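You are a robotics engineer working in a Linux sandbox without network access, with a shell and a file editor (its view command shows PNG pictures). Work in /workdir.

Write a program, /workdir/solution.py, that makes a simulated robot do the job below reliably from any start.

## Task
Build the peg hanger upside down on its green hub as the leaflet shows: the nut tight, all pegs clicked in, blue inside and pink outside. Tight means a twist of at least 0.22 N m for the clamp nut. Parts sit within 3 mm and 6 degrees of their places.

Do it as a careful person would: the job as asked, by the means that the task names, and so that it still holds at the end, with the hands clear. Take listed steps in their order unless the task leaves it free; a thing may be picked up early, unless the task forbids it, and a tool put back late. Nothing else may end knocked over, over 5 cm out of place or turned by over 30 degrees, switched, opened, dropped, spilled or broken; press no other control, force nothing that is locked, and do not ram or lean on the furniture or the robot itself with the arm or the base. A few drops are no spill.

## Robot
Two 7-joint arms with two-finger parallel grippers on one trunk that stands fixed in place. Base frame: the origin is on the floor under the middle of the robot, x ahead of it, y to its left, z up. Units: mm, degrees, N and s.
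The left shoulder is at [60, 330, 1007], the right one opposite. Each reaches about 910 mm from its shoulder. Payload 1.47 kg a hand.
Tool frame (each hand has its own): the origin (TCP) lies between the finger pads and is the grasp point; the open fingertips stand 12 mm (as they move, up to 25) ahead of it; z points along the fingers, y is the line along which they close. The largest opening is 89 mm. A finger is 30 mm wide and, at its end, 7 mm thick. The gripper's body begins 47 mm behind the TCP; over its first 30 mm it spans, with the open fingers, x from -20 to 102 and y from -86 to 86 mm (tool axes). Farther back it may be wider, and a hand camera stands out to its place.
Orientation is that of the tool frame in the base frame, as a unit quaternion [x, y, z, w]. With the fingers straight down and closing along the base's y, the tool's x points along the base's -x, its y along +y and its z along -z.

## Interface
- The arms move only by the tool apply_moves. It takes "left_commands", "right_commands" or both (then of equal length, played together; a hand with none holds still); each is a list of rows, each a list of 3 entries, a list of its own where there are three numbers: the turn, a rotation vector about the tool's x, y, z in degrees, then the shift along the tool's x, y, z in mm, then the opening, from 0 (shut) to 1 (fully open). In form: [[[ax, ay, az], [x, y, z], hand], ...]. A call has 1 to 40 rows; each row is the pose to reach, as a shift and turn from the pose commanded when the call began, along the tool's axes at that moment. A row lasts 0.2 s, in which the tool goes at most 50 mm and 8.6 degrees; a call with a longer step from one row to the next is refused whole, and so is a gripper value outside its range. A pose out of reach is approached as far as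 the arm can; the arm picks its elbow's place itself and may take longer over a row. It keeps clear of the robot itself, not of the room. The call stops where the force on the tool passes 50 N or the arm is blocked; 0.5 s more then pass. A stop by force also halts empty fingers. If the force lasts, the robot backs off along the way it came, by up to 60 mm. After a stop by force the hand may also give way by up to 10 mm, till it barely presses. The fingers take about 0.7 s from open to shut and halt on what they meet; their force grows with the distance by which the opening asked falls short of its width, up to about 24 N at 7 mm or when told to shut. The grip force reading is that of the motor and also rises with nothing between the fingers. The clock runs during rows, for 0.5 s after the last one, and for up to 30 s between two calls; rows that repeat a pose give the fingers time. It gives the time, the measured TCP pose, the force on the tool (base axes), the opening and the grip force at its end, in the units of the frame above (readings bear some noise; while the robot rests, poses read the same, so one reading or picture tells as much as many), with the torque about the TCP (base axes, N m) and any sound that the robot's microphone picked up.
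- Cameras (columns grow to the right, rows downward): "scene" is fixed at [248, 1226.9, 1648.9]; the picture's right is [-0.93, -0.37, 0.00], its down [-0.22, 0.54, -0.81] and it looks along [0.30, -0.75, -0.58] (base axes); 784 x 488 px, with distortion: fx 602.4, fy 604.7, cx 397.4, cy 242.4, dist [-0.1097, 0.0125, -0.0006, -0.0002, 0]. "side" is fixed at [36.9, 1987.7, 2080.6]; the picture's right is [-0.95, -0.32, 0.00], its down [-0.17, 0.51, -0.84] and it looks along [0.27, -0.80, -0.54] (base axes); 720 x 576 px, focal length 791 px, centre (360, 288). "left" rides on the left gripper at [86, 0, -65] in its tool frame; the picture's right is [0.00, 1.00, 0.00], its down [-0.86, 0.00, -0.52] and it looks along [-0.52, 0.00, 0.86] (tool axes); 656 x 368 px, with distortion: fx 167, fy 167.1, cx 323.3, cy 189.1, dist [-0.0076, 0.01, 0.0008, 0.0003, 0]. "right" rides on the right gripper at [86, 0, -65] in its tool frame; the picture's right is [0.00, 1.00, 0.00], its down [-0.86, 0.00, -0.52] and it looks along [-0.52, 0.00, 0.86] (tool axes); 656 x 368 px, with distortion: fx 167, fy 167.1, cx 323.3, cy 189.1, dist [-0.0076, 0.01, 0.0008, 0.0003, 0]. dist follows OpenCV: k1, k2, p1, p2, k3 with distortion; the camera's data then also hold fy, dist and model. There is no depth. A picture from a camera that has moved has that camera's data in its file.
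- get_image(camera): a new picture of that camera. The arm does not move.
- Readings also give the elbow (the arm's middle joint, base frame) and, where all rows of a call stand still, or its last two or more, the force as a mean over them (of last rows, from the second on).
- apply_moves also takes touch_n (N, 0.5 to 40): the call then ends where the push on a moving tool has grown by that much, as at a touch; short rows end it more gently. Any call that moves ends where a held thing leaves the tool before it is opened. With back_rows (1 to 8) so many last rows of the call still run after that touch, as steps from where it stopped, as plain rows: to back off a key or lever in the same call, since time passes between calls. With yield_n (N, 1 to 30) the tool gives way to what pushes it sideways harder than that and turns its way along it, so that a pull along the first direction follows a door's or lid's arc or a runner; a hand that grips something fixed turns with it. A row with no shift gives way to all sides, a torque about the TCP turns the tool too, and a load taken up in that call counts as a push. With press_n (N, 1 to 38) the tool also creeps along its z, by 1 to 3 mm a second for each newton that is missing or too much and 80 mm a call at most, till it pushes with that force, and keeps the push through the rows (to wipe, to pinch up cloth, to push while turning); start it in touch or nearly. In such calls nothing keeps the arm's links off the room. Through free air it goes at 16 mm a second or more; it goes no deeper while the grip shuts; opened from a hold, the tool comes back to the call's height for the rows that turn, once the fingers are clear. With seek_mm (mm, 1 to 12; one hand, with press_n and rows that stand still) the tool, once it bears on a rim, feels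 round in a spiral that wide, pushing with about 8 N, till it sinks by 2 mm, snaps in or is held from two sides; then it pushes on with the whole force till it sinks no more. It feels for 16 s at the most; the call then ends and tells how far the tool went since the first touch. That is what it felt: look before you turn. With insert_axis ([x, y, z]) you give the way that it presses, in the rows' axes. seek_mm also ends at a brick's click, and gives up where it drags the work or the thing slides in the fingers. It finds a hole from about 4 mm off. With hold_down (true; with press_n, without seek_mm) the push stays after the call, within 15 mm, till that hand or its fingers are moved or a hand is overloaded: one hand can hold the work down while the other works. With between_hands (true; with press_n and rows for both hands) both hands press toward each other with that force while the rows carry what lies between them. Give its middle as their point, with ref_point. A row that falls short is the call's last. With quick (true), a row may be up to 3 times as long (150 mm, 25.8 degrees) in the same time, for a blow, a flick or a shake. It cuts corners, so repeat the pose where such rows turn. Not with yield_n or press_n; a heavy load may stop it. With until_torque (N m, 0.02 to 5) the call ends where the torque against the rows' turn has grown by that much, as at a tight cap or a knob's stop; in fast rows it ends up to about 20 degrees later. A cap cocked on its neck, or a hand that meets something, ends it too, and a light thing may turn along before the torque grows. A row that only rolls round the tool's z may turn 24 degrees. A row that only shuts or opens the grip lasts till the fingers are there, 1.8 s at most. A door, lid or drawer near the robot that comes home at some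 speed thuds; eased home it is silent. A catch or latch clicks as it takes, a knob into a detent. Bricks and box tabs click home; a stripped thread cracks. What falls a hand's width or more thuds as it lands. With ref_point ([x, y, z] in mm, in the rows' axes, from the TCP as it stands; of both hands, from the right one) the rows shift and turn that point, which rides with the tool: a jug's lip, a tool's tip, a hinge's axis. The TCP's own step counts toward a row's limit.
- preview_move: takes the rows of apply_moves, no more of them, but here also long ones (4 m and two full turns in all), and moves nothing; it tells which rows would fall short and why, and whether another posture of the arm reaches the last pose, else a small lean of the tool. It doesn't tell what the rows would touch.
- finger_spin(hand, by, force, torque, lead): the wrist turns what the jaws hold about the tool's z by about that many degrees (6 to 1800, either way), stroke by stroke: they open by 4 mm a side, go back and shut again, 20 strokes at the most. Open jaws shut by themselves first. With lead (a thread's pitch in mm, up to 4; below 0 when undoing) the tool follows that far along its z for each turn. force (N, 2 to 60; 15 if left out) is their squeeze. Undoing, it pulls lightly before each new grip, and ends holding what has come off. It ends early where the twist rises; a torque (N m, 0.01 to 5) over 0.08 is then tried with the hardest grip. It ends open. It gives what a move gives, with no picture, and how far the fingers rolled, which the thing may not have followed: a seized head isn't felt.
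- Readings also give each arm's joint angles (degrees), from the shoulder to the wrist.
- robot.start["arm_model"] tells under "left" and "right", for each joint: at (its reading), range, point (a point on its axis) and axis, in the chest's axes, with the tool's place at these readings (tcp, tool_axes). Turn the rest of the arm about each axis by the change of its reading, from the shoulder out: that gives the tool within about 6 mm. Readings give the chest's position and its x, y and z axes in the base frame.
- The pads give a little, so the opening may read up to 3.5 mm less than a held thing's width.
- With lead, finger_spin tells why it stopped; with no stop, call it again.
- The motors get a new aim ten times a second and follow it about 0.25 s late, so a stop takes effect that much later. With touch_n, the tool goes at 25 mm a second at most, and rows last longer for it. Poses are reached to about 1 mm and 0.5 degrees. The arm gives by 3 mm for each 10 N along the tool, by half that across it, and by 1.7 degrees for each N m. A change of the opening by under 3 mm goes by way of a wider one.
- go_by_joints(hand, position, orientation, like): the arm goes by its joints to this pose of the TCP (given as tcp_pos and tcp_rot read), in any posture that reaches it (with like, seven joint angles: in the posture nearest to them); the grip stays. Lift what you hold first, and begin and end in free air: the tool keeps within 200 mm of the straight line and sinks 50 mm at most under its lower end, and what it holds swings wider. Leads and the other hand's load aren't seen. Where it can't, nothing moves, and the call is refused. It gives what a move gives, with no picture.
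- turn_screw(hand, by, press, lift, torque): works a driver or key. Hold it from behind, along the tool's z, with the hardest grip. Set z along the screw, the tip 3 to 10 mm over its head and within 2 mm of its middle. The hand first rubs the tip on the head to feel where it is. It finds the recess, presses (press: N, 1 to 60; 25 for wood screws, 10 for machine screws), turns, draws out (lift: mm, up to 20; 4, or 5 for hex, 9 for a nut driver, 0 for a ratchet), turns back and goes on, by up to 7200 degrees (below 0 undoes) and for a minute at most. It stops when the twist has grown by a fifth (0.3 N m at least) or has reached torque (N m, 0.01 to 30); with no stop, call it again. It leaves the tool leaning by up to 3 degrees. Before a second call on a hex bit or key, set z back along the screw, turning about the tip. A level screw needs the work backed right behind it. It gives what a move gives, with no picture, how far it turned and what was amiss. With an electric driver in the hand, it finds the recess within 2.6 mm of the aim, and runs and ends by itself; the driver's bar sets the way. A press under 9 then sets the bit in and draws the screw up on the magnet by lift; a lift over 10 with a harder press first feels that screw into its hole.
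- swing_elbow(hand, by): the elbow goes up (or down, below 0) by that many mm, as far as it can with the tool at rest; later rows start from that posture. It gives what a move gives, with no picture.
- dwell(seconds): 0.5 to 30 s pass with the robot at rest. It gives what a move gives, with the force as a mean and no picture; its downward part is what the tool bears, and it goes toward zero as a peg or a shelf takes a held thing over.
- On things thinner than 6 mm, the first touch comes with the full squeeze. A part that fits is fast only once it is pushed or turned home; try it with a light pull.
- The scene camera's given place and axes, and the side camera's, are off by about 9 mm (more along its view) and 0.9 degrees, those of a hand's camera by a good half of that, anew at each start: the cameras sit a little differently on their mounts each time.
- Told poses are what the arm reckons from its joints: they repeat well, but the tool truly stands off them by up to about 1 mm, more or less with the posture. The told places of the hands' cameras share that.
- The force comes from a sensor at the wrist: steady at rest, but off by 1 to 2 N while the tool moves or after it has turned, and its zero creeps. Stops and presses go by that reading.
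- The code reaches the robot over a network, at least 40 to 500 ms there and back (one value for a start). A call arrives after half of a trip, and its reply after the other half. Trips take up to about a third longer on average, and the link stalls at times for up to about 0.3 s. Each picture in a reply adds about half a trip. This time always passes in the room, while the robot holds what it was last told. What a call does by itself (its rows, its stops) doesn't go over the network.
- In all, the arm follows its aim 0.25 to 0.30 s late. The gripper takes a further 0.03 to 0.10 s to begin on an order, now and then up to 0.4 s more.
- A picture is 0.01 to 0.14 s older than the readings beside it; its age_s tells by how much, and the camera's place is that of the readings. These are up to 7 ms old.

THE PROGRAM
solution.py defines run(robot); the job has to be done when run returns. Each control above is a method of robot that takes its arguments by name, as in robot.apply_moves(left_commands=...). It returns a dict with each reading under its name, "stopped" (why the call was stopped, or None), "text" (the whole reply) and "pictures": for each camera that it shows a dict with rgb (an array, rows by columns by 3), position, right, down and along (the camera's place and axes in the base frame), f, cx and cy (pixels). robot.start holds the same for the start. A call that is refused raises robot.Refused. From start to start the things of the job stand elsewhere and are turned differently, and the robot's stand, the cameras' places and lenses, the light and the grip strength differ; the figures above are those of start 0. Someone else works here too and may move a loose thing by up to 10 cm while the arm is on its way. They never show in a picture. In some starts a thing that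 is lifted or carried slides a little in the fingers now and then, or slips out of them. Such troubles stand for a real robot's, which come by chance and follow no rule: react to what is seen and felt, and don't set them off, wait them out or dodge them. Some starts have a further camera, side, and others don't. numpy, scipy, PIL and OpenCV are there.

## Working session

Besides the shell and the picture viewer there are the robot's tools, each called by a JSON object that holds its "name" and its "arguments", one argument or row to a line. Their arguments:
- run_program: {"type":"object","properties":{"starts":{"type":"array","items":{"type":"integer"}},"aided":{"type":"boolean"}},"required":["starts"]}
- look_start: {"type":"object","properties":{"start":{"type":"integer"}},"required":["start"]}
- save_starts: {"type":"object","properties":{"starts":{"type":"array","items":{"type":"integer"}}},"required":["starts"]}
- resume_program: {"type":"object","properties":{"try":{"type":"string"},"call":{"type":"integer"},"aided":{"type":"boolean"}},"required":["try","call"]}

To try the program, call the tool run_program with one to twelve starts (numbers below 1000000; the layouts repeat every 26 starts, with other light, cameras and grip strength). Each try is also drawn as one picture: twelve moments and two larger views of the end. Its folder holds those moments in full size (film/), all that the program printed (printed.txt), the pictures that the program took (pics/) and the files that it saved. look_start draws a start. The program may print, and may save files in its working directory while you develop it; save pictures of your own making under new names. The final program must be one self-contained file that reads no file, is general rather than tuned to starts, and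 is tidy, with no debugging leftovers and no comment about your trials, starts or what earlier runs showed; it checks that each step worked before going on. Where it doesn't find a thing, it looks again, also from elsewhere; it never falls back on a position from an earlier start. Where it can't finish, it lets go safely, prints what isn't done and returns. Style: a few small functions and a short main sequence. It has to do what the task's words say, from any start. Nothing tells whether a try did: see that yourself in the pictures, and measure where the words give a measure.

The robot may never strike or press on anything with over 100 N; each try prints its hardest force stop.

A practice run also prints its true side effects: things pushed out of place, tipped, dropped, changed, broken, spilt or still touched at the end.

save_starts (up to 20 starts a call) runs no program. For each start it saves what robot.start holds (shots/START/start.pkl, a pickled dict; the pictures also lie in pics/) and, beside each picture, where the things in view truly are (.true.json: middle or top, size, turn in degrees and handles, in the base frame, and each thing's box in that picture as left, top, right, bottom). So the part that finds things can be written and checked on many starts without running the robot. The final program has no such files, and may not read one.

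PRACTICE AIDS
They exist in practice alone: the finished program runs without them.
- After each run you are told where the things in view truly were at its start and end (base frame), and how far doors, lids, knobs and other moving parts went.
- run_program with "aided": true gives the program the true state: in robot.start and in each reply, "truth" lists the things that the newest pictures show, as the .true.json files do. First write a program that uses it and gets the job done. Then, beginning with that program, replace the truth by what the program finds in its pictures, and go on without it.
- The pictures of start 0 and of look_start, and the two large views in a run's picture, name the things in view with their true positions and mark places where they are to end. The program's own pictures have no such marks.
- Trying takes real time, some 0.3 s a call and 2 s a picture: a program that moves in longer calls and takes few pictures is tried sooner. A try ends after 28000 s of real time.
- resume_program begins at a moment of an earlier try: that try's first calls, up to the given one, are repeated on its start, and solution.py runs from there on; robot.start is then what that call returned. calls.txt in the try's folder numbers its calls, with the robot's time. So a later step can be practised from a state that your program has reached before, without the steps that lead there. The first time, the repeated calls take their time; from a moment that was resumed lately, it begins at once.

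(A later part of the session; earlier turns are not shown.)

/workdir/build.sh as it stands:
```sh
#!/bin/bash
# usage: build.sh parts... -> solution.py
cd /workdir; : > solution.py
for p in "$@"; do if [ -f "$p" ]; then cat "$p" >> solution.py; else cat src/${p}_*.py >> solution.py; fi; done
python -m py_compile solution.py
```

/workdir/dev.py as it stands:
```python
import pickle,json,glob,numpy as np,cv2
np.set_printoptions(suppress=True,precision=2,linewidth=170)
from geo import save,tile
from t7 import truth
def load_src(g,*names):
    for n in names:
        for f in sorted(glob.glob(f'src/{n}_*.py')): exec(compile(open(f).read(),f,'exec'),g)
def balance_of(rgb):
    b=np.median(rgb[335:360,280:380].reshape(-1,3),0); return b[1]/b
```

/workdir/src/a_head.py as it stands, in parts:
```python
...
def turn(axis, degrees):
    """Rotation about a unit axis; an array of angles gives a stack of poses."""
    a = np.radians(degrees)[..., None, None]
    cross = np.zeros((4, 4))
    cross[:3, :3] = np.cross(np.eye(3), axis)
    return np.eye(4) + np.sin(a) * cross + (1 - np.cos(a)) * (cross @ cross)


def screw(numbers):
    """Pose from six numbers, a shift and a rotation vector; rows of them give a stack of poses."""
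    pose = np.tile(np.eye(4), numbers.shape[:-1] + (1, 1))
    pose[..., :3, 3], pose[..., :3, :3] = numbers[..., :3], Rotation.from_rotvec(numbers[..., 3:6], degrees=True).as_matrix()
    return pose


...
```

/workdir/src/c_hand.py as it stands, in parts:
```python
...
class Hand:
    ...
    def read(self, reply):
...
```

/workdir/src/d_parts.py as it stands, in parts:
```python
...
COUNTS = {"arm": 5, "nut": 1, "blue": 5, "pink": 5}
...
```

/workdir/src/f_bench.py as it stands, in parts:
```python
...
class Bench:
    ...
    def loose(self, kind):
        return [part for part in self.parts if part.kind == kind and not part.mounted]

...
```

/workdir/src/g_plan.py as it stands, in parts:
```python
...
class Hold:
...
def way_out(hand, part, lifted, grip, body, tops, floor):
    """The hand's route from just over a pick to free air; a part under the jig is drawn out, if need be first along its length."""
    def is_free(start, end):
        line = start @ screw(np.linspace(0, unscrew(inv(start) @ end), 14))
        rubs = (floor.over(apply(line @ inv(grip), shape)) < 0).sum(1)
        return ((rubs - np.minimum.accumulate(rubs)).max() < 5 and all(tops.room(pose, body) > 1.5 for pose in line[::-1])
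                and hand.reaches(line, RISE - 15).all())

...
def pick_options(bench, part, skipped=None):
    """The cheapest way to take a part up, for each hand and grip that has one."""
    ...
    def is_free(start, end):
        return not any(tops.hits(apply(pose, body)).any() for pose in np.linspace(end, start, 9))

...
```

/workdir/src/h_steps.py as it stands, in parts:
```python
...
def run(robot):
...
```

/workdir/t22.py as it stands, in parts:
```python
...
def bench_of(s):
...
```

```bash
cd /workdir; cat src/h_steps.py; cat tmp/spy.py
```

```text
# ---------------------------------------------------------------- steps

TIGHT, PITCH, THREAD, HUB_PLAY = 0.3, 1.25, 8.3, 1.0


def close_on(pick, seen):
    """Comes down on a part that was just seen and shuts the fingers on it; gives the pick's route, moved with the part."""
    hand, part, hold = pick.hand, pick.part, pick.hold
    route, part.pose = seen @ inv(part.pose) @ pick.route, seen
    hand.move(shift(*hold.up(seen) * (hold.hover - 8)) @ route[0], route[0], step=4, touch_n=5)
    if np.linalg.norm(place(hand.pose) - place(route[0])) > 4:
        raise Trouble("the fingers met something on their way down")
    hand.move(opening=0)
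    if abs(hand.width - hold.width) > (6 if part.kind in SOCKETS and part.rest() else 3.5):
        hand.move(opening=max(pick.opening, hand.width + 10))
        raise Trouble(f"the fingers didn't get hold of the {part.name}")
    hand.held, hand.hold, hand.grip = part, hold, pick.grip @ screw(unscrew(inv(route[0]) @ hand.pose) * [1, 0, 1, 0, 1, 0])
    return route


def last_look(bench, pick):
    """Brings the hand over a part and measures its pose; gives None if it doesn't seem to lie there as was thought."""
    hand, part, hold = pick.hand, pick.part, pick.hold
    hover = shift(*hold.up(part.pose) * hold.hover) @ pick.route[0]
    bench.travel(hand, shift(z=RISE - hold.hover) @ hover, hover, opening=pick.opening)
    pictures = [bench.hide(hand.picture(), part)]
    guesses = part.pose @ SLIDES[:None if hold is HOLDS["arm"][0] else 1]
    seen, met = best_fit(pictures, guesses, (SOLIDS if part.rest() else PIECES)[part.kind], hold.spread, part.pose @ inv(hold.rest))
    note("last look", part.kind, unscrew(inv(part.pose) @ seen), met, part.kind == "arm" and round(bosses(pictures, seen), 1), part=seen, kind=part.kind)
    if is_there(part, met) and (part.kind != "arm" or part.seen_close or bosses(pictures, seen) >= 0):
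        return seen


def take(pick, seen):
    """Grasps a part and lifts it into free air."""
    hand, part, hold = pick.hand, pick.part, pick.hold
    route = close_on(pick, seen)
    if part.kind in SOCKETS and part.rest():
        # The width tells better than a picture whether a peg lies flat or on its edge.
        hand.hold = min(HOLDS[part.kind][1:], key=lambda other: (abs(other.width - hand.width), other is not hold))
        hand.grip = inv(hand.hold.rest) @ hold.rest @ hand.grip
    if hand.move(*route[1:], step=10):
        raise Trouble(f"the {part.name} caught on something")


def let_go(hand):
    hand.held = None
    hand.move(opening=hand.hold.opening)
    hand.move(shift(z=hand.hold.clear) @ hand.pose, step=15)


def meet(bench, holder, other, pose, tool, opening):
    """Takes the held part to a pose, and the other hand from behind to a pose of its tool near by."""
    bench.travel(holder, pose @ holder.grip)
    bench.swing(other, tool @ shift(z=-90))
    other.move(tool @ shift(z=-90), tool, opening=opening, step=15)


def look_in_hand(bench, hand):
    """Shows the held part to the other hand's camera, and measures how it has slid or swung between the pads."""
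    part, other = hand.held, bench.other(hand)
    watching = hand.grip @ shift(z=25) @ turn(X, 90 * hand.side) @ shift(z=-125)
    pose = meeting_place(bench, hand, other, watching)
    if pose is None:
        return
    meet(bench, hand, other, pose, pose @ watching, 89)
    picture, pads = other.picture().without(apply(hand.pose, gripper(round(hand.width)))), hand.pose @ shift(z=15)
    slides = grid(range(-21, 22, 3), [0], range(-21, 22, 3), [0], range(-70, 71, 4), [0]).reshape(-1, 6)
    poses = about(pads, screw(slides)) @ part.pose
    rgb = picture.sample(apply(poses, SHAPES[part.kind][::5]))
    cover = ((2 * share(COLOURS[part.kind], rgb) - 1) * (rgb.max(-1) > 1)).mean(1) - abs(slides).sum(1) / 1000
    seen, met = best_fit([picture], [poses[cover.argmax()], part.pose], ALL_PIECES[part.kind], (3, 0, 3, 0, 3, 0), pads)
    note("shown", slides[cover.argmax()], round(cover.max(), 2), unscrew(inv(pads) @ seen @ inv(part.pose) @ pads), met, place(hand.pose), part=seen, kind=part.kind)
    if met.max() > 0.2:
        hand.grip, part.pose = inv(seen) @ hand.pose, seen


def hand_over(bench, giver, goal):
    """Passes the held part to the other hand, if that can take it upright; gives the hand that has it and the goal's offset."""
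    look_in_hand(bench, giver)
    pick, offset = taking_over(bench, giver, goal)
    if not pick:
        return giver, None
    taker, part, meeting = pick.hand, pick.part, pick.route[0] @ inv(pick.grip)
    meet(bench, giver, taker, meeting, pick.route[-1], pick.opening)
    note("taking over", "taker", place(pick.grip), pick.grip[:3, 2], "giver", place(giver.grip), giver.grip[:3, 2])
    seen, part.pose = part.pose, meeting
    try:
        close_on(pick, seen)
        giver.held = None
        giver.move(opening=giver.width + 12)
    finally:
        free = taker if giver.held else giver
        free.move(free.pose @ shift(z=-120), step=15)
    return taker, offset


def check_grip(bench, hand, picture):
    """Measures anew how an arm that is held upright sits between the pads."""
    part, pads = hand.held, hand.pose @ shift(z=15)
    if hand.hold is HOLDS["arm"][0]:
        guesses = np.r_[part.pose @ SLIDES, about(pads, turn(Y, both_ways(5, 10, 15))) @ part.pose]
        seen, met = best_fit([bench.hide(picture, part)], guesses, PIECES["arm"], (3, 1, 1, 0, 1, 1), pads)
        note("in hand", unscrew(inv(pads) @ seen @ inv(part.pose) @ pads), met, part=seen, kind="arm")
        if np.sort(met[1:])[-2] > 0.6:
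            hand.grip, part.pose = inv(seen) @ hand.pose, seen
    else:
        note("in hand", part.kind, part=part.pose, kind=part.kind)


def sight(bench, hand, tool, target):
    """The nearest pose over the tool's goal from which the camera sees past the fingers to a target."""
    def lean(points):
        return bearing((points - place(CAMERA))[..., [2, 0]] * [1, -1])

    tops, body = bench.heights(hand.held), hand.body()
    for up, back in sorted(itertools.product((25, 40, 55, 90), range(0, 61, 10)), key=sum):
        poses = np.array([shift(*-way * ring(bearing(tool[:3, 0]))[:2], up) @ tool for way in (back, 0)])
        if (lean(apply(inv(poses[0]), target)) < lean(body[body[:, 2] > -46]).min() - 5
                and hand.reaches(poses).all() and tops.room(poses, body) > 3):
            return poses
    return [shift(z=hand.hold.clear) @ tool] * 2


def aim_at_hub(bench, hand, goal, offset):
    """Brings the held part just over its goal and measures both; gives the tool's pose that would seat it."""
    tool = goal.host.pose @ offset @ hand.grip
    bench.travel(hand, shift(z=hand.hold.clear) @ tool, shift(z=min(hand.hold.clear, 20)) @ tool)
    picture = hand.picture()
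    check_grip(bench, hand, picture)
    hub, met = measure([bench.hide(picture, goal.host)], goal.host.pose, PIECES["hub"], (0.7, 0.7, 0, 0, 0, 0))
    note("host", unscrew(inv(goal.host.pose) @ hub), met)
    return hub @ offset @ hand.grip


def aim_at_socket(bench, hand, goal, offset):
    """Measures a socket from close by and brings the held peg over it; gives the tool's pose that would seat it."""
    socket = goal.host.pose @ goal.offset
    look, above = sight(bench, hand, goal.host.pose @ offset @ hand.grip, apply(socket, STEM * Z))
    bench.travel(hand, look)
    picture = hand.picture()
    check_grip(bench, hand, picture)
    seen, met = best_fit([bench.hide(picture, goal.host)], [socket @ shift(y=way) for way in (0, 3, -3, 6, -6)], PIECES["socket"], (2, 2, 0, 0, 0, 0))
    note("socket", unscrew(inv(socket) @ seen), met, place(look) - place(goal.host.pose @ offset @ hand.grip))
    if met[0] > 0.5:
        goal.host.pose = seen @ inv(goal.offset)
    tool = goal.host.pose @ offset @ hand.grip
    hand.move(above, shift(z=15) @ tool, step=10)
    return tool


def over(hand, tool):
    return hand.pose[2, 3] - tool[2, 3]


def seat_arm(bench, hand, goal, offset):
    """Lowers the arm's root hole onto its pin."""
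    tool = aim_at_hub(bench, hand, goal, offset)
    hand.move(shift(z=14) @ tool, shift(z=-1) @ tool, step=2, touch_n=3)
    if over(hand, tool) > 2.5:
        hand.press(3, seek_mm=3)
    if over(hand, tool) > 5.5:
        return False
    hand.move(tool, step=1, touch_n=8)
    return True


def screw_down(hand, tool, way):
    """Screws the nut, which has so many mm to go, down till it is tight; tool is the hand's pose by then."""
    stopped = None
    while way > -8 and not stopped:
        if hand.width > hand.hold.width + 8:
            hand.move(shift(*place(tool) + max(way, 1) * Z - place(hand.pose)) @ hand.pose, opening=hand.width, step=2, touch_n=3)
        if over(hand, tool) > THREAD + 2.5:
            raise Trouble("the nut isn't on its thread")
        reply = hand.robot.finger_spin(hand=hand.name, by=720, force=20, torque=TIGHT, lead=PITCH)
        stopped, way = hand.read(reply), way - PITCH * reply["fingers rolled"] / 360
    if way > 3 or "rose to the torque" not in hand.text:
        raise Trouble("the nut doesn't come down tight")


def seat_nut(bench, hand, goal, offset):
    """Sets the nut on the stud and screws it down; it isn't lifted off again, as the hub would come with it."""
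    tool = aim_at_hub(bench, hand, goal, offset)
    hand.move(shift(z=14) @ tool, tool, step=2, touch_n=3)
    if over(hand, tool) > THREAD + 2:
        hand.press(3, seek_mm=3)
    hand.held = None
    if over(hand, tool) > THREAD + 2:
        hand.move(opening=hand.hold.opening)
    screw_down(hand, tool, min(over(hand, tool), THREAD))
    return True


def seat_peg(bench, hand, goal, offset):
    """Pushes the peg into its socket till it clicks."""
    tool, hand.sound = aim_at_socket(bench, hand, goal, offset), None
    hand.move(shift(z=11) @ tool, shift(z=-5) @ tool, step=1, touch_n=5)
    if hand.sound != "snap" and over(hand, tool) > 4:
        hand.press(4, seek_mm=4)
    for force in (7, 12):
        if hand.sound != "snap" and over(hand, tool) < 4:
            hand.press(force, rest=5)
    return hand.sound == "snap"


SEAT = {"arm": seat_arm, "nut": seat_nut, "blue": seat_peg, "pink": seat_peg}


def set_aside(bench, hand, goals=()):
    """Puts the held part down, an upright peg into the rack, where it can be taken with a better grip."""
    part, spot = hand.held, free_spot(bench, hand, goals)
    if spot is None:
        raise Trouble(f"there is no room to put the {part.name} down")
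    bench.travel(hand, shift(z=RISE) @ spot @ hand.grip)
    hand.move(shift(z=20) @ spot @ hand.grip, step=5, touch_n=8)
    check_grip(bench, hand, hand.picture())
    tool = spot @ hand.grip
    hand.move(shift(z=13) @ tool, shift(z=-6) @ tool, step=2, touch_n=3)
    if not hand.hold.back and over(hand, tool) > 4:
        hand.press(3, seek_mm=5)
    part.pose = spot
    let_go(hand)


def sits(bench, part, pictures):
    """Measures a mounted part, which may have turned a little with the hub; tells whether it is in its place."""
    if part.kind == "nut":
        return from_above(pictures, apply(part.pose, place(SPOKES @ shift(28, 0, 4))), "green").mean() > 0.4
    guesses = about(bench.hub.pose, turn(Z, [0, 2.5, -2.5])) @ part.pose
    spread = (1, 1, 1, 0, 0, 1) if part.kind == "arm" else (1, 1, 0, 0, 0, 0)
    pictures = [bench.hide(picture, part) for picture in pictures]
    seen, met = best_fit(pictures, guesses, PIECES[part.kind], spread)
    note("sits", part.kind, len(pictures), unscrew(inv(part.pose) @ seen), met, part.kind == "arm" and round(bosses(pictures, seen), 1), part=seen, kind=part.kind)
    if not is_there(part, met) or seen[2, 3] > part.pose[2, 3] + 3.5 or apart(seen, part.pose) > (4 if part.kind == "arm" else 9):
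        return False
    if part.kind == "arm":
        part.pose = shift(z=part.pose[2, 3] - seen[2, 3]) @ seen
    return part.kind != "arm" or bosses(pictures, seen) >= 0


def inspect(bench, parts):
    """Looks at mounted parts from several sides; those that aren't in their places count as loose again."""
    for views in CHECK_VIEWS:
        pictures = [bench.view(bench.nearest(bench.hub), place(bench.hub.pose), *view) for view in views]
        parts = [part for part in parts if not sits(bench, part, pictures)]
        if not parts:
            return
    for part in parts:
        part.mounted = False
    raise Trouble(f"a {parts[0].name} isn't in its place")


def deliver(bench, hand, goal, offset):
    """Seats the held part at its goal, lets go and looks whether it sits there; a peg that pops out counts as loose."""
    part, hand.sound = hand.held, None
    for attempt in range(3):
        if attempt:
            look_in_hand(bench, hand)
        if SEAT[part.kind](bench, hand, goal, offset):
            part.pose = goal.host.pose @ offset
            let_go(hand)
            part.mounted = hand.sound != "pop"
            return sits(bench, part, [hand.picture()]) or inspect(bench, [part])
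        hand.move(shift(z=20) @ hand.pose, step=10)
    raise Trouble(f"the {part.name} doesn't go into its place")


def empty_hands(bench):
    for hand in bench.hands:
        if hand.held:
            try:
                look_in_hand(bench, hand)
                set_aside(bench, hand)
            except Trouble as trouble:
                print(f"While putting a part down: {trouble}.")


def tighten(bench, nut, goal):
    """Screws down a nut that was left loose on the stud."""
    options = place_options(bench, "nut", goal, nut)
    if not options:
        raise Trouble("the nut can't be reached on the stud")
    (hand, i), (_, offset) = min(options.items(), key=lambda way: way[1][0])
    hand.hold, seat = HOLDS["nut"][0], goal.host.pose @ offset
    bench.travel(hand, shift(z=35) @ seat @ hand.hold.grips[i], opening=hand.hold.opening)
    screw_down(hand, seat @ hand.hold.grips[i], min(nut.pose[2, 3] - seat[2, 3], THREAD))
    nut.pose, nut.mounted = seat, True
    let_go(hand)


def press_home(bench, peg):
    """Presses with shut fingertips on a peg that stands in its socket unclicked."""
    top, tops = apply(peg.pose, 80 * Z), bench.heights(peg)
    for yaw, tilt, hand in itertools.product((0, 90, 180, 270), (0, 20, 40), bench.hands):
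        tool = flat(*top, bearing(top - hand.shoulder) + yaw) @ pointing(0, tilt) @ shift(15 * (tilt > 0), 0, -FINGERTIP)
        if hand.reaches(tool, 25)[0] and tops.room(tool, gripper(0)) > 2:
            bench.travel(hand, shift(z=25) @ tool, opening=0)
            hand.move(shift(z=8) @ tool, shift(z=-3) @ tool, step=1, touch_n=5)
            hand.press(10, rest=5)
            note("pressed home", over(hand, tool), hand.sound)
            hand.move(shift(z=25) @ tool, step=15)
            peg.mounted = True
            return inspect(bench, [peg])
    raise Trouble(f"the {peg.name} can't be pressed home")


def nudge(bench, part, hand, route, pose):
    """Pushes a part that the fingers can't get round into the open, and finds it again."""
    note("NUDGE", part.kind, part.middle(), place(pose @ MIDDLES[part.kind]), hand.name, route[1][:3, 2], place(route[0]), place(route[1]), place(route[2]))
    hand.move(opening=0)
    bench.travel(hand, shift(z=40) @ route[0], route[0])
    if not hand.move(route[1], step=5, touch_n=4):
        hand.move(route[2], step=5, touch_n=10)
        hand.move(route[1], step=10)
    hand.move(route[0], step=10)
    part.pose = pose
    bench.find_again(part)


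def move_on(bench, name, goals):
    """Takes one part to one of the goals, or at least to where it is easier to take."""
    for part, goal in itertools.product(bench.loose(name), goals):
        if name in SOCKETS and part.off(goal.host.pose @ goal.offset) < 6:
            return press_home(bench, part)
        if name == "nut" and part.off(goal.host.pose @ goal.offset) < THREAD + 4:
            return tighten(bench, part, goal)
    picks = {part: pick_options(bench, part) for part in bench.loose(name)}
    for part in picks:
        push = not picks[part] and (part.rest() or name not in SOCKETS) and best_push(bench, part)
        if push:
            return nudge(bench, part, *push)
    pick, goal, offset = next_move(bench, name, picks, goals)
    note("PLAN", name, pick=pick, goal=None if offset is None else goal.host.pose @ offset)
    hand, seen = pick.hand, last_look(bench, pick)
    if seen is None:
        return bench.find_again(pick.part)
    if pick.part.off(seen) > 6:
        pick.part.pose = seen
        return
    take(pick, seen)
    if offset is not None and hand.hold is not HOLDS[name][0]:
        hand, offset = hand_over(bench, hand, goal)
    if offset is None:
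        return set_aside(bench, hand, goals)
    deliver(bench, hand, goal, offset)


def mount(bench, name, goals):
    """Fills all the goals with loose parts of one kind; gives up after some tries in a row that fill none."""
    history = []
    while len(history) < 30:
        mounted = [part for part in bench.parts if part.mounted and part.kind == name]
        vacant = [goal for goal in goals if all(apart(part.pose, goal.host.pose @ goal.offset) > 20 for part in mounted)]
        history.append(len(vacant))
        if history[-9:] == [len(vacant)] * 9:
            break
        try:
            if not vacant:
                return inspect(bench, mounted)
            move_on(bench, name, vacant)
        except Trouble as trouble:
            print(f"Looking again: {trouble}.")
            note("TROUBLE", trouble)
            empty_hands(bench)
            bench.survey()
            note("survey", parts=bench.parts)
    raise Trouble(f"a {NAMES[name]} couldn't be fitted")


def straighten(bench, arm, pin):
    """Takes an arm to either end of the hub's play in the jig and back to the middle, which leaves it straight."""
    hold, options = HOLDS["arm"][0], place_options(bench, "arm", pin, arm)
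    if not options:
        raise Trouble("an arm can't be reached to set it straight")
    hand, i = min(options, key=lambda key: hold.costs[key[1]] + abs(hold.frames[key[1], 0, 3] - 102) / 2)
    hand.hold, tool = hold, bench.hub.pose @ pin.offset @ hold.grips[i]
    note("straighten", hand.name, place(hold.frames[i]), tool[:3, 2])
    bench.travel(hand, shift(z=hold.clear) @ tool, opening=44)
    if not hand.move(tool, step=4, touch_n=5):
        hand.move(opening=0)
        hand.move(*about(bench.hub.pose, turn(Z, [HUB_PLAY, -HUB_PLAY, 0])) @ tool, step=1, rest=2)
        arm.pose = bench.hub.pose @ pin.offset
    let_go(hand)


def align(bench, arms, pins):
    """Sets straight the arms that the nut has dragged askew."""
    pairs = [(arm, min(pins, key=lambda pin: arm.off(bench.hub.pose @ pin.offset))) for arm in arms]
    for _ in range(3):
        pictures = [bench.view(bench.nearest(bench.hub), place(bench.hub.pose), *view) for view in CHECK_VIEWS[0]]
        skewed = [(arm, pin) for arm, pin in pairs if sits(bench, arm, pictures) and arm.off(bench.hub.pose @ pin.offset) > 2.5]
        note("skew", np.array([arm.off(bench.hub.pose @ pin.offset) for arm, pin in pairs]))
        if not skewed:
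            return
        for arm, pin in skewed:
            straighten(bench, arm, pin)


def build(bench):
    bench.survey(bench.find_hub())
    note("survey", unscrew(bench.hub.pose), [hand.mount for hand in bench.hands], parts=bench.parts)
    pins = [Goal(bench.hub, spoke @ shift(PIN_RADIUS), [(0, 0)]) for spoke in SPOKES]
    mount(bench, "arm", pins)
    arms = [part for part in bench.parts if part.mounted]
    mount(bench, "nut", [Goal(bench.hub, shift(z=ARM_TOP), [(abs(yaw) / 90, yaw) for yaw in range(-180, 180, 15)])])
    turns = [(3 * abs(yaw), yaw + side) for yaw in both_ways(0, 20, 45, 70) for side in (0, 180)]
    for colour, along in SOCKETS.items():
        align(bench, arms, pins)
        mount(bench, colour, [Goal(arm, shift(along, 0, BOSS_TOP - STEM), turns) for arm in arms])


def run(robot):
    bench = Bench(robot)
    try:
        build(bench)
        print("The peg hanger is built.")
    except Trouble as trouble:
        missing = {name: count - sum(part.mounted and part.kind == name for part in bench.parts) for name, count in COUNTS.items()}
        print(f"Stopped: {trouble}. Not fitted:", ", ".join(f"{count} x {NAMES[name]}" for name, count in missing.items() if count))
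        empty_hands(bench)
    for hand in bench.hands:
        with contextlib.suppress(Trouble):
            bench.park(hand)

import pickle, time as _time, traceback
np.set_printoptions(suppress=True, precision=1, linewidth=200)
class Spy:
    """dev only: logs every call"""
    KNOWN = ('t:', 'left_', 'right_', 'chest', 'left joints', 'right joints')
    def __init__(s, robot):
        s.robot, s.start, s.n, s.out, s.pics, s.Refused = robot, robot.start, 0, open('trace.txt', 'w'), [], robot.Refused
        s.clock = _time.process_time(); s.truth = None; s.states = []; s.last = robot.start
    def note(s, *a): print('   #', *a, file=s.out, flush=True)
    def __getattr__(s, name):
        def call(**k):
            cpu = _time.process_time() - s.clock
            hand = k.get('hand') or k.get('camera') or ('left' if 'left_commands' in k else 'right')
            rows = k.get(hand + '_commands')
            opts = {a: np.round(b, 2).tolist() for a, b in k.items() if a not in ('hand', 'camera', 'orientation', 'like', 'insert_axis', 'position') and 'commands' not in a}
            try: r = getattr(s.robot, name)(**k)
            except Exception as e:
                print('REFUSED', name, hand, k.get('position'), opts, e, file=s.out, flush=True); raise
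            s.n += 1
            if name == 'get_image':
                s.truth = r.get('truth')
                s.pics.append(dict(n=s.n, hand=hand, pic=r['pictures'][hand], truth=r.get('truth'), state=_state()))
                print(s.n, 'pic', hand, len(s.pics) - 1, f'cpu {cpu:.1f}' if cpu > 1 else '', file=s.out, flush=True)
            else:
                extra = [l.split('; the commanded')[0].replace('the force on the tool changed by as much as was asked', 'TOUCH')[:200] for l in r['text'].split('\n') if not l.startswith(s.KNOWN)]
                if name == 'go_by_joints':
                    dj = np.array(r[hand + '_joint angles']) - k['like']
                    if abs(dj).max() > 4: extra.append(f'JOINTS {dj.round().tolist()}')
                print(s.n, r.get('t'), name[:5], hand[0], f'{len(rows)}r' if rows else '', opts or '', r.get(hand + '_tcp_pos'), 'F', r.get(hand + '_ft_force'), 'w', r.get(hand + '_grip_width'), extra or '', f'cpu {cpu:.1f}' if cpu > 1 else '', file=s.out, flush=True)
            s.clock = _time.process_time()
            return r
        return call
BENCH = []
_init = Bench.__init__
def _init2(s, robot): _init(s, robot); BENCH.append(s)
Bench.__init__ = _init2
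def _state():
    if not BENCH: return None
    b = BENCH[0]
    return dict(hub=b.hub and b.hub.pose, table=b.table, parts=[(p.kind, p.pose.copy(), p.mounted) for p in b.parts],
                hands=[dict(pose=h.pose, width=h.width, mount=h.mount, balance=h.balance, grip=h.grip, held=b.parts.index(h.held) if h.held in b.parts else None) for h in b.hands])
def _err(pose, kind):
    if not SPY.truth: return ''
    name, c = {'arm': ('hanger arm', (66.5, 0, 7)), 'nut': ('clamp nut', (0, 0, 11))}.get(kind, ('swivel peg', (0, 0, 40.3)))
    c = apply(pose, c); th = [t for t in SPY.truth if t['name'] == name]
    if not th: return 'no truth'
    t = min(th, key=lambda t: np.linalg.norm(c - t['centre']))
    return f"ERR {c - t['centre']} yaw {(bearing(pose[:3, 0]) - t.get('yaw', 0) + 180) % 360 - 180:.1f} tilt {t.get('tilt')}"
def note(*a, part=None, kind=None, pick=None, goal=None, parts=None):
    a = [np.round(x, 2).tolist() if isinstance(x, np.ndarray) else x for x in a]
    if part is not None: a.append(_err(part, kind))
    if pick is not None:
        k = pick.hold; g = k.rest @ pick.grip; f = pick.grip @ shift(z=k.back); a += ['rest', pick.part.rest(), 'cost', round(pick.cost)]
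        a += [pick.hand.name, 'at', place(pick.part.pose), 'grip', place(f), 'tilt', round(np.degrees(np.arcsin(g[0, 2]))), 'side', int(g[0, 0] < 0) * 180, 'slant', unscrew(pick.route[0] @ inv(pick.part.pose @ pick.grip))[3:], 'exit', place(pick.route[3]) - place(pick.route[1]), 'drawn', round(float(apart(pick.route[1], pick.route[2]))), 'goal', None if goal is None else np.r_[place(goal), bearing(goal[:3, 0])]]
    if parts is not None: a += ['\n     ' + '; '.join(f"{p.kind} {p.middle()[:2].round().astype(int).tolist()}" for p in parts if not p.mounted)]
    if a[0] == "survey": import resource; a.insert(1, f"{resource.getrusage(0).ru_maxrss // 1000} MB")
    SPY.note(*a)
def final_check():
    b = BENCH[0]
    if not SPY.truth or not b.hub: return
    hand = b.hands[1]
    b.view(hand, place(b.hub.pose), 0, 330, 0); T = SPY.truth; b.park(hand)
    hub = [t for t in T if "hub" in t["name"]]; c = np.array(hub[0]["centre"] if hub else place(b.hub.pose)); yaw = hub[0]["yaw"] + 90 if hub else 0
    rel = lambda t: np.array(t["centre"]) - c
    ang = lambda t: round((bearing(rel(t)) + 36) % 72 - 36, 1)
    pegs = [t for t in T if "peg" in t["name"] and abs(t["centre"][2] - 839.5) < 1.1]
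    print("END hub", yaw if hub else None, "arms", sum("arm" in t["name"] and t["centre"][2] == 801 for t in T), "nut", [t["centre"][2] for t in T if "nut" in t["name"]], "pegs", len(pegs), "outer", [float(ang(t)) for t in pegs if np.hypot(*rel(t)[:2]) > 130], "tilt", max([t["tilt"] for t in pegs], default=0))
_run = run
def run(robot):
    global SPY
    SPY = Spy(robot)
    try:
        _run(SPY)
        final_check()
    except Exception: SPY.note(traceback.format_exc()); raise
    finally:
        if BENCH: pickle.dump(dict(fixed=BENCH[0].fixed.astype(np.float32), tall=getattr(BENCH[0], 'tall', None), outline=BENCH[0].outline), open('fixed.pkl', 'wb'))
        pickle.dump(SPY.pics, open('pics.pkl', 'wb'))
```

```bash
cd /workdir; export OMP_NUM_THREADS=1; (python t22.py 20 0 1 2 3 4 5 6 7 8 9 10 11 > tmp/p1.txt 2>&1 &  python t22.py 12 13 14 15 16 17 18 19 21 22 23 24 25 > tmp/p2.txt 2>&1; wait); cat tmp/p1.txt tmp/p2.txt
```

```text
Still running in the background as job /tmp/bash_jobs.1000/1a026c34c342 (pid 12643).
```

```bash
cd /workdir; cat tmp/p1.txt tmp/p2.txt
```

```text
20 [692. 100.] | l72 l72x40 l55t12 l44t36w-33r4 l55t12 | l6 | l72t40w-30 l62t32 l54t24 l54t8 r54 | r54t8>[-110. -345.] l62t40w-15 l54t48w-15 l62t40 l54t24 r54t8 354s
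12 [642.  50.] | l134t12w-29r5x39 l55t12x40 l52 l52 l52 | l6 | r54t24 l54t8 r54 r54 r54 | l54t48 l54t24 r54 r54 r54 381s
```

```bash
cd /workdir; kill -- -$(cat /tmp/bash_jobs.1000/1a026c34c342/pid); sleep 1; ps aux --sort=-%cpu | head -5; export OMP_NUM_THREADS=1; cat > t88.py <<'E'
from t22 import *
import cProfile,pstats
b=bench_of(int(sys.argv[1]))
def f():
    for name in COUNTS:
        t=time.time(); pk={p:pick_options(b,p) for p in b.loose(name)}; print(name,time.time()-t,[len(v) for v in pk.values()],flush=True)
cProfile.run('f()','tmp/prof'); pstats.Stats('tmp/prof').sort_stats('cumtime').print_stats(14)
E
timeout 500 python t88.py 12; grep -h -o "cpu [0-9.]*" runs/035*/trace.txt | sort -k2 -n | tail -5; ls runs | tail -3
```

```text
USER       PID %CPU %MEM    VSZ   RSS TTY      STAT START   TIME COMMAND
agent    12646 79.8  0.0      0     0 ?        Z    15:24   7:57 [python3.13] <defunct>
agent    12647 77.5  0.0      0     0 ?        Z    15:24   7:43 [python3.13] <defunct>
root         1  0.3  0.3  67480 14892 ?        S<Ll Dec22   3:40 /process_api --firecracker-init --addr 0.0.0.0:2024 --max-ws-buffer-size 32768 --block-local-connections --log-vsock-port 5002 --control-vsock-port 5001 --listen-vsock-port 2024 --tcp-readiness-only --auth-required
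arm 67.54162740707397 [318, 6, 334, 91, 250]
nut 0.8402154445648193 [12]
blue 18.755728483200073 [81, 88, 50, 58, 42]
pink 15.710963726043701 [58, 72, 46, 43, 43]
Wed Dec 23 15:36:38 2026    tmp/prof

         134901551 function calls (134901543 primitive calls) in 102.849 seconds

   Ordered by: cumulative time
   List reduced from 174 to 14 due to restriction <14>

   ncalls  tottime  percall  cumtime  percall filename:lineno(function)
        1    0.000    0.000  102.849  102.849 {built-in method builtins.exec}
        1    0.000    0.000  102.849  102.849 <string>:1(<module>)
        1    0.012    0.012  102.849  102.849 /workdir/t88.py:4(f)
       16    0.081    0.005  102.837    6.427 src/g_plan.py:90(pick_options)
     1595    0.079    0.000   94.707    0.059 src/g_plan.py:72(way_out)
     3586    0.177    0.000   94.534    0.026 src/c_hand.py:82(reaches)
     6950    7.330    0.001   94.253    0.014 src/c_hand.py:60(solve)
     3434    0.091    0.000   93.936    0.027 src/g_plan.py:74(is_free)
   118150   11.687    0.000   70.550    0.001 src/c_hand.py:51(forward)
   831977    9.581    0.000   43.359    0.000 src/a_head.py:31(turn)


cpu 16.9
cpu 17.7
cpu 20.1
cpu 21.1
cpu 23.8
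035_start123
035_start128
035_start129
```

```bash
cd /workdir; export OMP_NUM_THREADS=1; python - <<'E'
import re
p='src/a_head.py'; s=open(p).read()
old='''    a = np.radians(degrees)[..., None, None]
    cross = np.zeros((4, 4))
    cross[:3, :3] = np.cross(np.eye(3), axis)
'''
new='''    a, (x, y, z) = np.radians(degrees)[..., None, None], axis
    cross = np.array([[0, -z, y, 0], [z, 0, -x, 0], [-y, x, 0, 0], [0, 0, 0, 0]])
'''
assert old in s; open(p,'w').write(s.replace(old,new))
p='src/g_plan.py'; s=open(p).read()
old='''    def is_free(start, end):
        line = start @ screw('''
new='''    def is_free(start, end):
        if np.allclose(start, end):
            return True
        line = start @ screw('''
assert old in s; open(p,'w').write(s.replace(old,new))
E
timeout 500 python t88.py 12 | head -24; grep -n "turn(" src/*.py | grep -v "turn([XYZ]," | grep -v "return(" 
```

```text
arm 8.390897035598755 [318, 6, 334, 91, 250]
nut 0.11804509162902832 [12]
blue 0.6958763599395752 [81, 88, 50, 58, 42]
pink 0.760094165802002 [58, 72, 46, 43, 43]
Wed Dec 23 15:37:09 2026    tmp/prof

         7959943 function calls (7959935 primitive calls) in 9.966 seconds

   Ordered by: cumulative time
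   List reduced from 176 to 14 due to restriction <14>

   ncalls  tottime  percall  cumtime  percall filename:lineno(function)
        1    0.000    0.000    9.966    9.966 {built-in method builtins.exec}
        1    0.000    0.000    9.966    9.966 <string>:1(<module>)
        1    0.012    0.012    9.966    9.966 /workdir/t88.py:4(f)
       16    0.049    0.003    9.953    0.622 src/g_plan.py:92(pick_options)
      496    0.020    0.000    7.637    0.015 src/c_hand.py:82(reaches)
      773    1.064    0.001    7.603    0.010 src/c_hand.py:60(solve)
    13141    1.607    0.000    4.569    0.000 src/c_hand.py:51(forward)
     1592    0.046    0.000    4.199    0.003 src/g_plan.py:72(way_out)
     3431    0.010    0.000    3.777    0.001 src/g_plan.py:74(is_free)
    18340    0.028    0.000    1.439    0.000 src/d_parts.py:122(room)
    96914    1.126    0.000    1.425    0.000 src/a_head.py:31(turn)
src/a_head.py:31:def turn(axis, degrees):
src/c_hand.py:57:            frame = frame @ (shift(*point) @ turn(axis, angle) @ shift(*-point))
src/g_plan.py:23:        frames[:, :3, :3] = turn(self.up(pose), swivel)[:3, :3] @ frames[:, :3, :3]
src/g_plan.py:106:                swept = about(shift(*place(part.pose @ hold.frames[i])), turn(up, np.linspace(0, 0.9 * swivel, 7))) @ part.pose
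```

```bash
cd /workdir; export OMP_NUM_THREADS=1; (timeout 560 python t22.py 20 0 1 2 3 4 5 6 7 8 9 10 11 > tmp/p1.txt 2>&1 &  timeout 560 python t22.py 12 13 14 15 16 17 18 19 21 22 23 24 25 > tmp/p2.txt 2>&1; wait); cat tmp/p1.txt tmp/p2.txt
```

```text
20 [692. 100.] | l72 l72x40 l55t12 l44t36w-33r4 l55t12 | l6 | l72t40w-30 l62t32 l54t24 l54t8 r54 | r54t8>[-110. -345.] l62t40w-15 l54t48w-15 l62t40 l54t24 r54t8 30s
0 [642. 100.] | l102x20 l52 l52 l52 l52 | l6 | l54t16 l54 r54 r54 r54 | l54t24 l54t8 r54 r54 r54 19s
1 [642.  50.] | l52x20 l45t12 l49t12 l52 l52 | l6 | r54t24 l54t8 r54 r54 r54 | l54t48 l54t24 r54 r54 r54 25s
2 [542.   0.] | l82 l52 l52 l52 l52 | l6 | r54 r54 r54 r54 r54 | r54t8 r54t8 r54 r54 r54 14s
3 [442.  50.] | l52r5x20 l72 r52 l52 l55t12 | l6 | l54 l54 r54 l54 r54 | l54 l54 l54 r54 r54 16s
4 [642.   0.] | l59t12 r62 l47t24 l52 l47t24 | l6 | r54t16 r54t16 r54 r54 r54 | r54t32 r54t32 r54 r54 r54 13s
5 [542. 100.] | l52 l52x20 l52 l52 l52 | l6 | l54 l54 r54 l54 r54 | l54 l54 r54 r54 r54 32s
6 [492.   0.] | l89t12x20 l52 l52 l52 l52 | l6 | r54 l54 r54 r54 r54 | r54 r54 r54 r54 r54 21s
7 [692.   0.] | l52 l52r10 l57t24 l42t48w34r3 l57t24 | l12t20x20>[-120.  180.] l6 | r54t32 r54t32 r54 r54 r54 | r72t48 r72t48 r54t8 r54 r54 16s
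8 [542.  50.] | l52 l62 l52 l52 l52 | l6 | r54 l54 r54 r54 r54 | r54t16 r54 l54 r54 r54 13s
9 [642. 150.] | l52 l52 l52 l52 l52 | l14t30>[-120.  180.] l6 | r54t24 l54t8 l54 l54 r54 | l54t24 r54t16 l54t8 l54 r54 16s
10 [592. -50.] | l45t12x20 r69t12 l47t24 l52 l52 | l6 | r54 r54 r54 r54 r54 | r54t16 r54t8 r54 r54 r54 17s
11 [692.   0.] | l102r10x97 l49t12 l77t24 l60t36w-30 l52 | r6 | r54t32 r54t32 r54 r54 r54 | r72t48 r72t48 r54t8 r54 r54 17s
12 [642.  50.] | l134t12w-29r5x39 l55t12x40 l52 l52 l52 | l6 | r54t24 l54t8 r54 r54 r54 | l54t48 l54t24 r54 r54 r54 29s
13 [642. 150.] | l52 l52 l52 l52 l52 | r6>[-120. -180.] l6 | r54t24 l54t8 l54 l54 r54 | l54t24 r54t16 l54t8 l54 r54 18s
14 [642. -50.] | r52 l57t24 l52 l52 l52 | l12t20>[-120.  180.] l6 | r54t8 r54t8 r54 r54 r54 | r54t24 r54t24 r54 r54 r54 17s
15 [642. -50.] | l57t24x20 r89t12 l52 l52 l55t12 | r6 | r54t8 r54t8 r54 r54 r54 | r54t24 r54t24 r54 r54 r54 14s
16 [642.  50.] | l131t58x40 l42 l52 l52 l52 | l6 | r54t24 l54t8 r54 r54 r54 | l54t48 l54t24 r54 r54 r54 15s
17 [592.   0.] | l62 l52 l52 l52 l52 | r12t20>[-120. -180.] l6 | r54t8 r54t8 r54 r54 r54 | r54t16 r54t16 r54 r54 r54 16s
18 [592. 150.] | l52 l52 l52 l52 l49t12 | l6 | l54 l54 r54 l54 r54 | l54t8 l54 l54 r54 r54 13s
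19 [542.   0.] | l72 l52 l42 l52 l52 | r9t10>[-120. -180.] l6 | r54 r54 r54 r54 r54 | r54t8 r54t8 r54 r54 r54 17s
21 [442.  50.] | l40t36 l52 l52 l52 l52 | l6 | l54 l54 r54 l54 r54 | l54 l54 l54 r54 r54 14s
22 [692. -50.] | r57t24 l42x40 l47t24 r57t24 l52 | r6 | r54t24 r54t24 r54 r54 r54 | r62t40 r54t32 r54t8 r54 r54 16s
23 [642.  50.] | l52r5 l42 l52 l52 l52 | l16t40x20>[-120.  180.] l6 | r54t24 l54t8 r54 r54 r54 | l54t48 l54t24 r54 r54 r54 16s
24 [642.   0.] | l52 l55t12 l55t12 l52 l52 | r6 | r54t16 r54t16 r54 r54 r54 | r54t32 r54t32 r54 r54 r54 13s
25 [692.   0.] | l62r5x40 l15t12x60>[-68. 285.] r89t12 l52 l52 l57t24 | r6 | r54t32 r54t32 r54 r54 r54 | r72t48 r72t48 r54t8 r54 r54 23s
```

```bash
cd /workdir; mkdir -p old/v3d; cp src/*.py old/v3d/; ./build.sh a b c d e e2 f g h tmp/spy.py; cp solution.py old/sol_036.py
```

```text
(no output)
```

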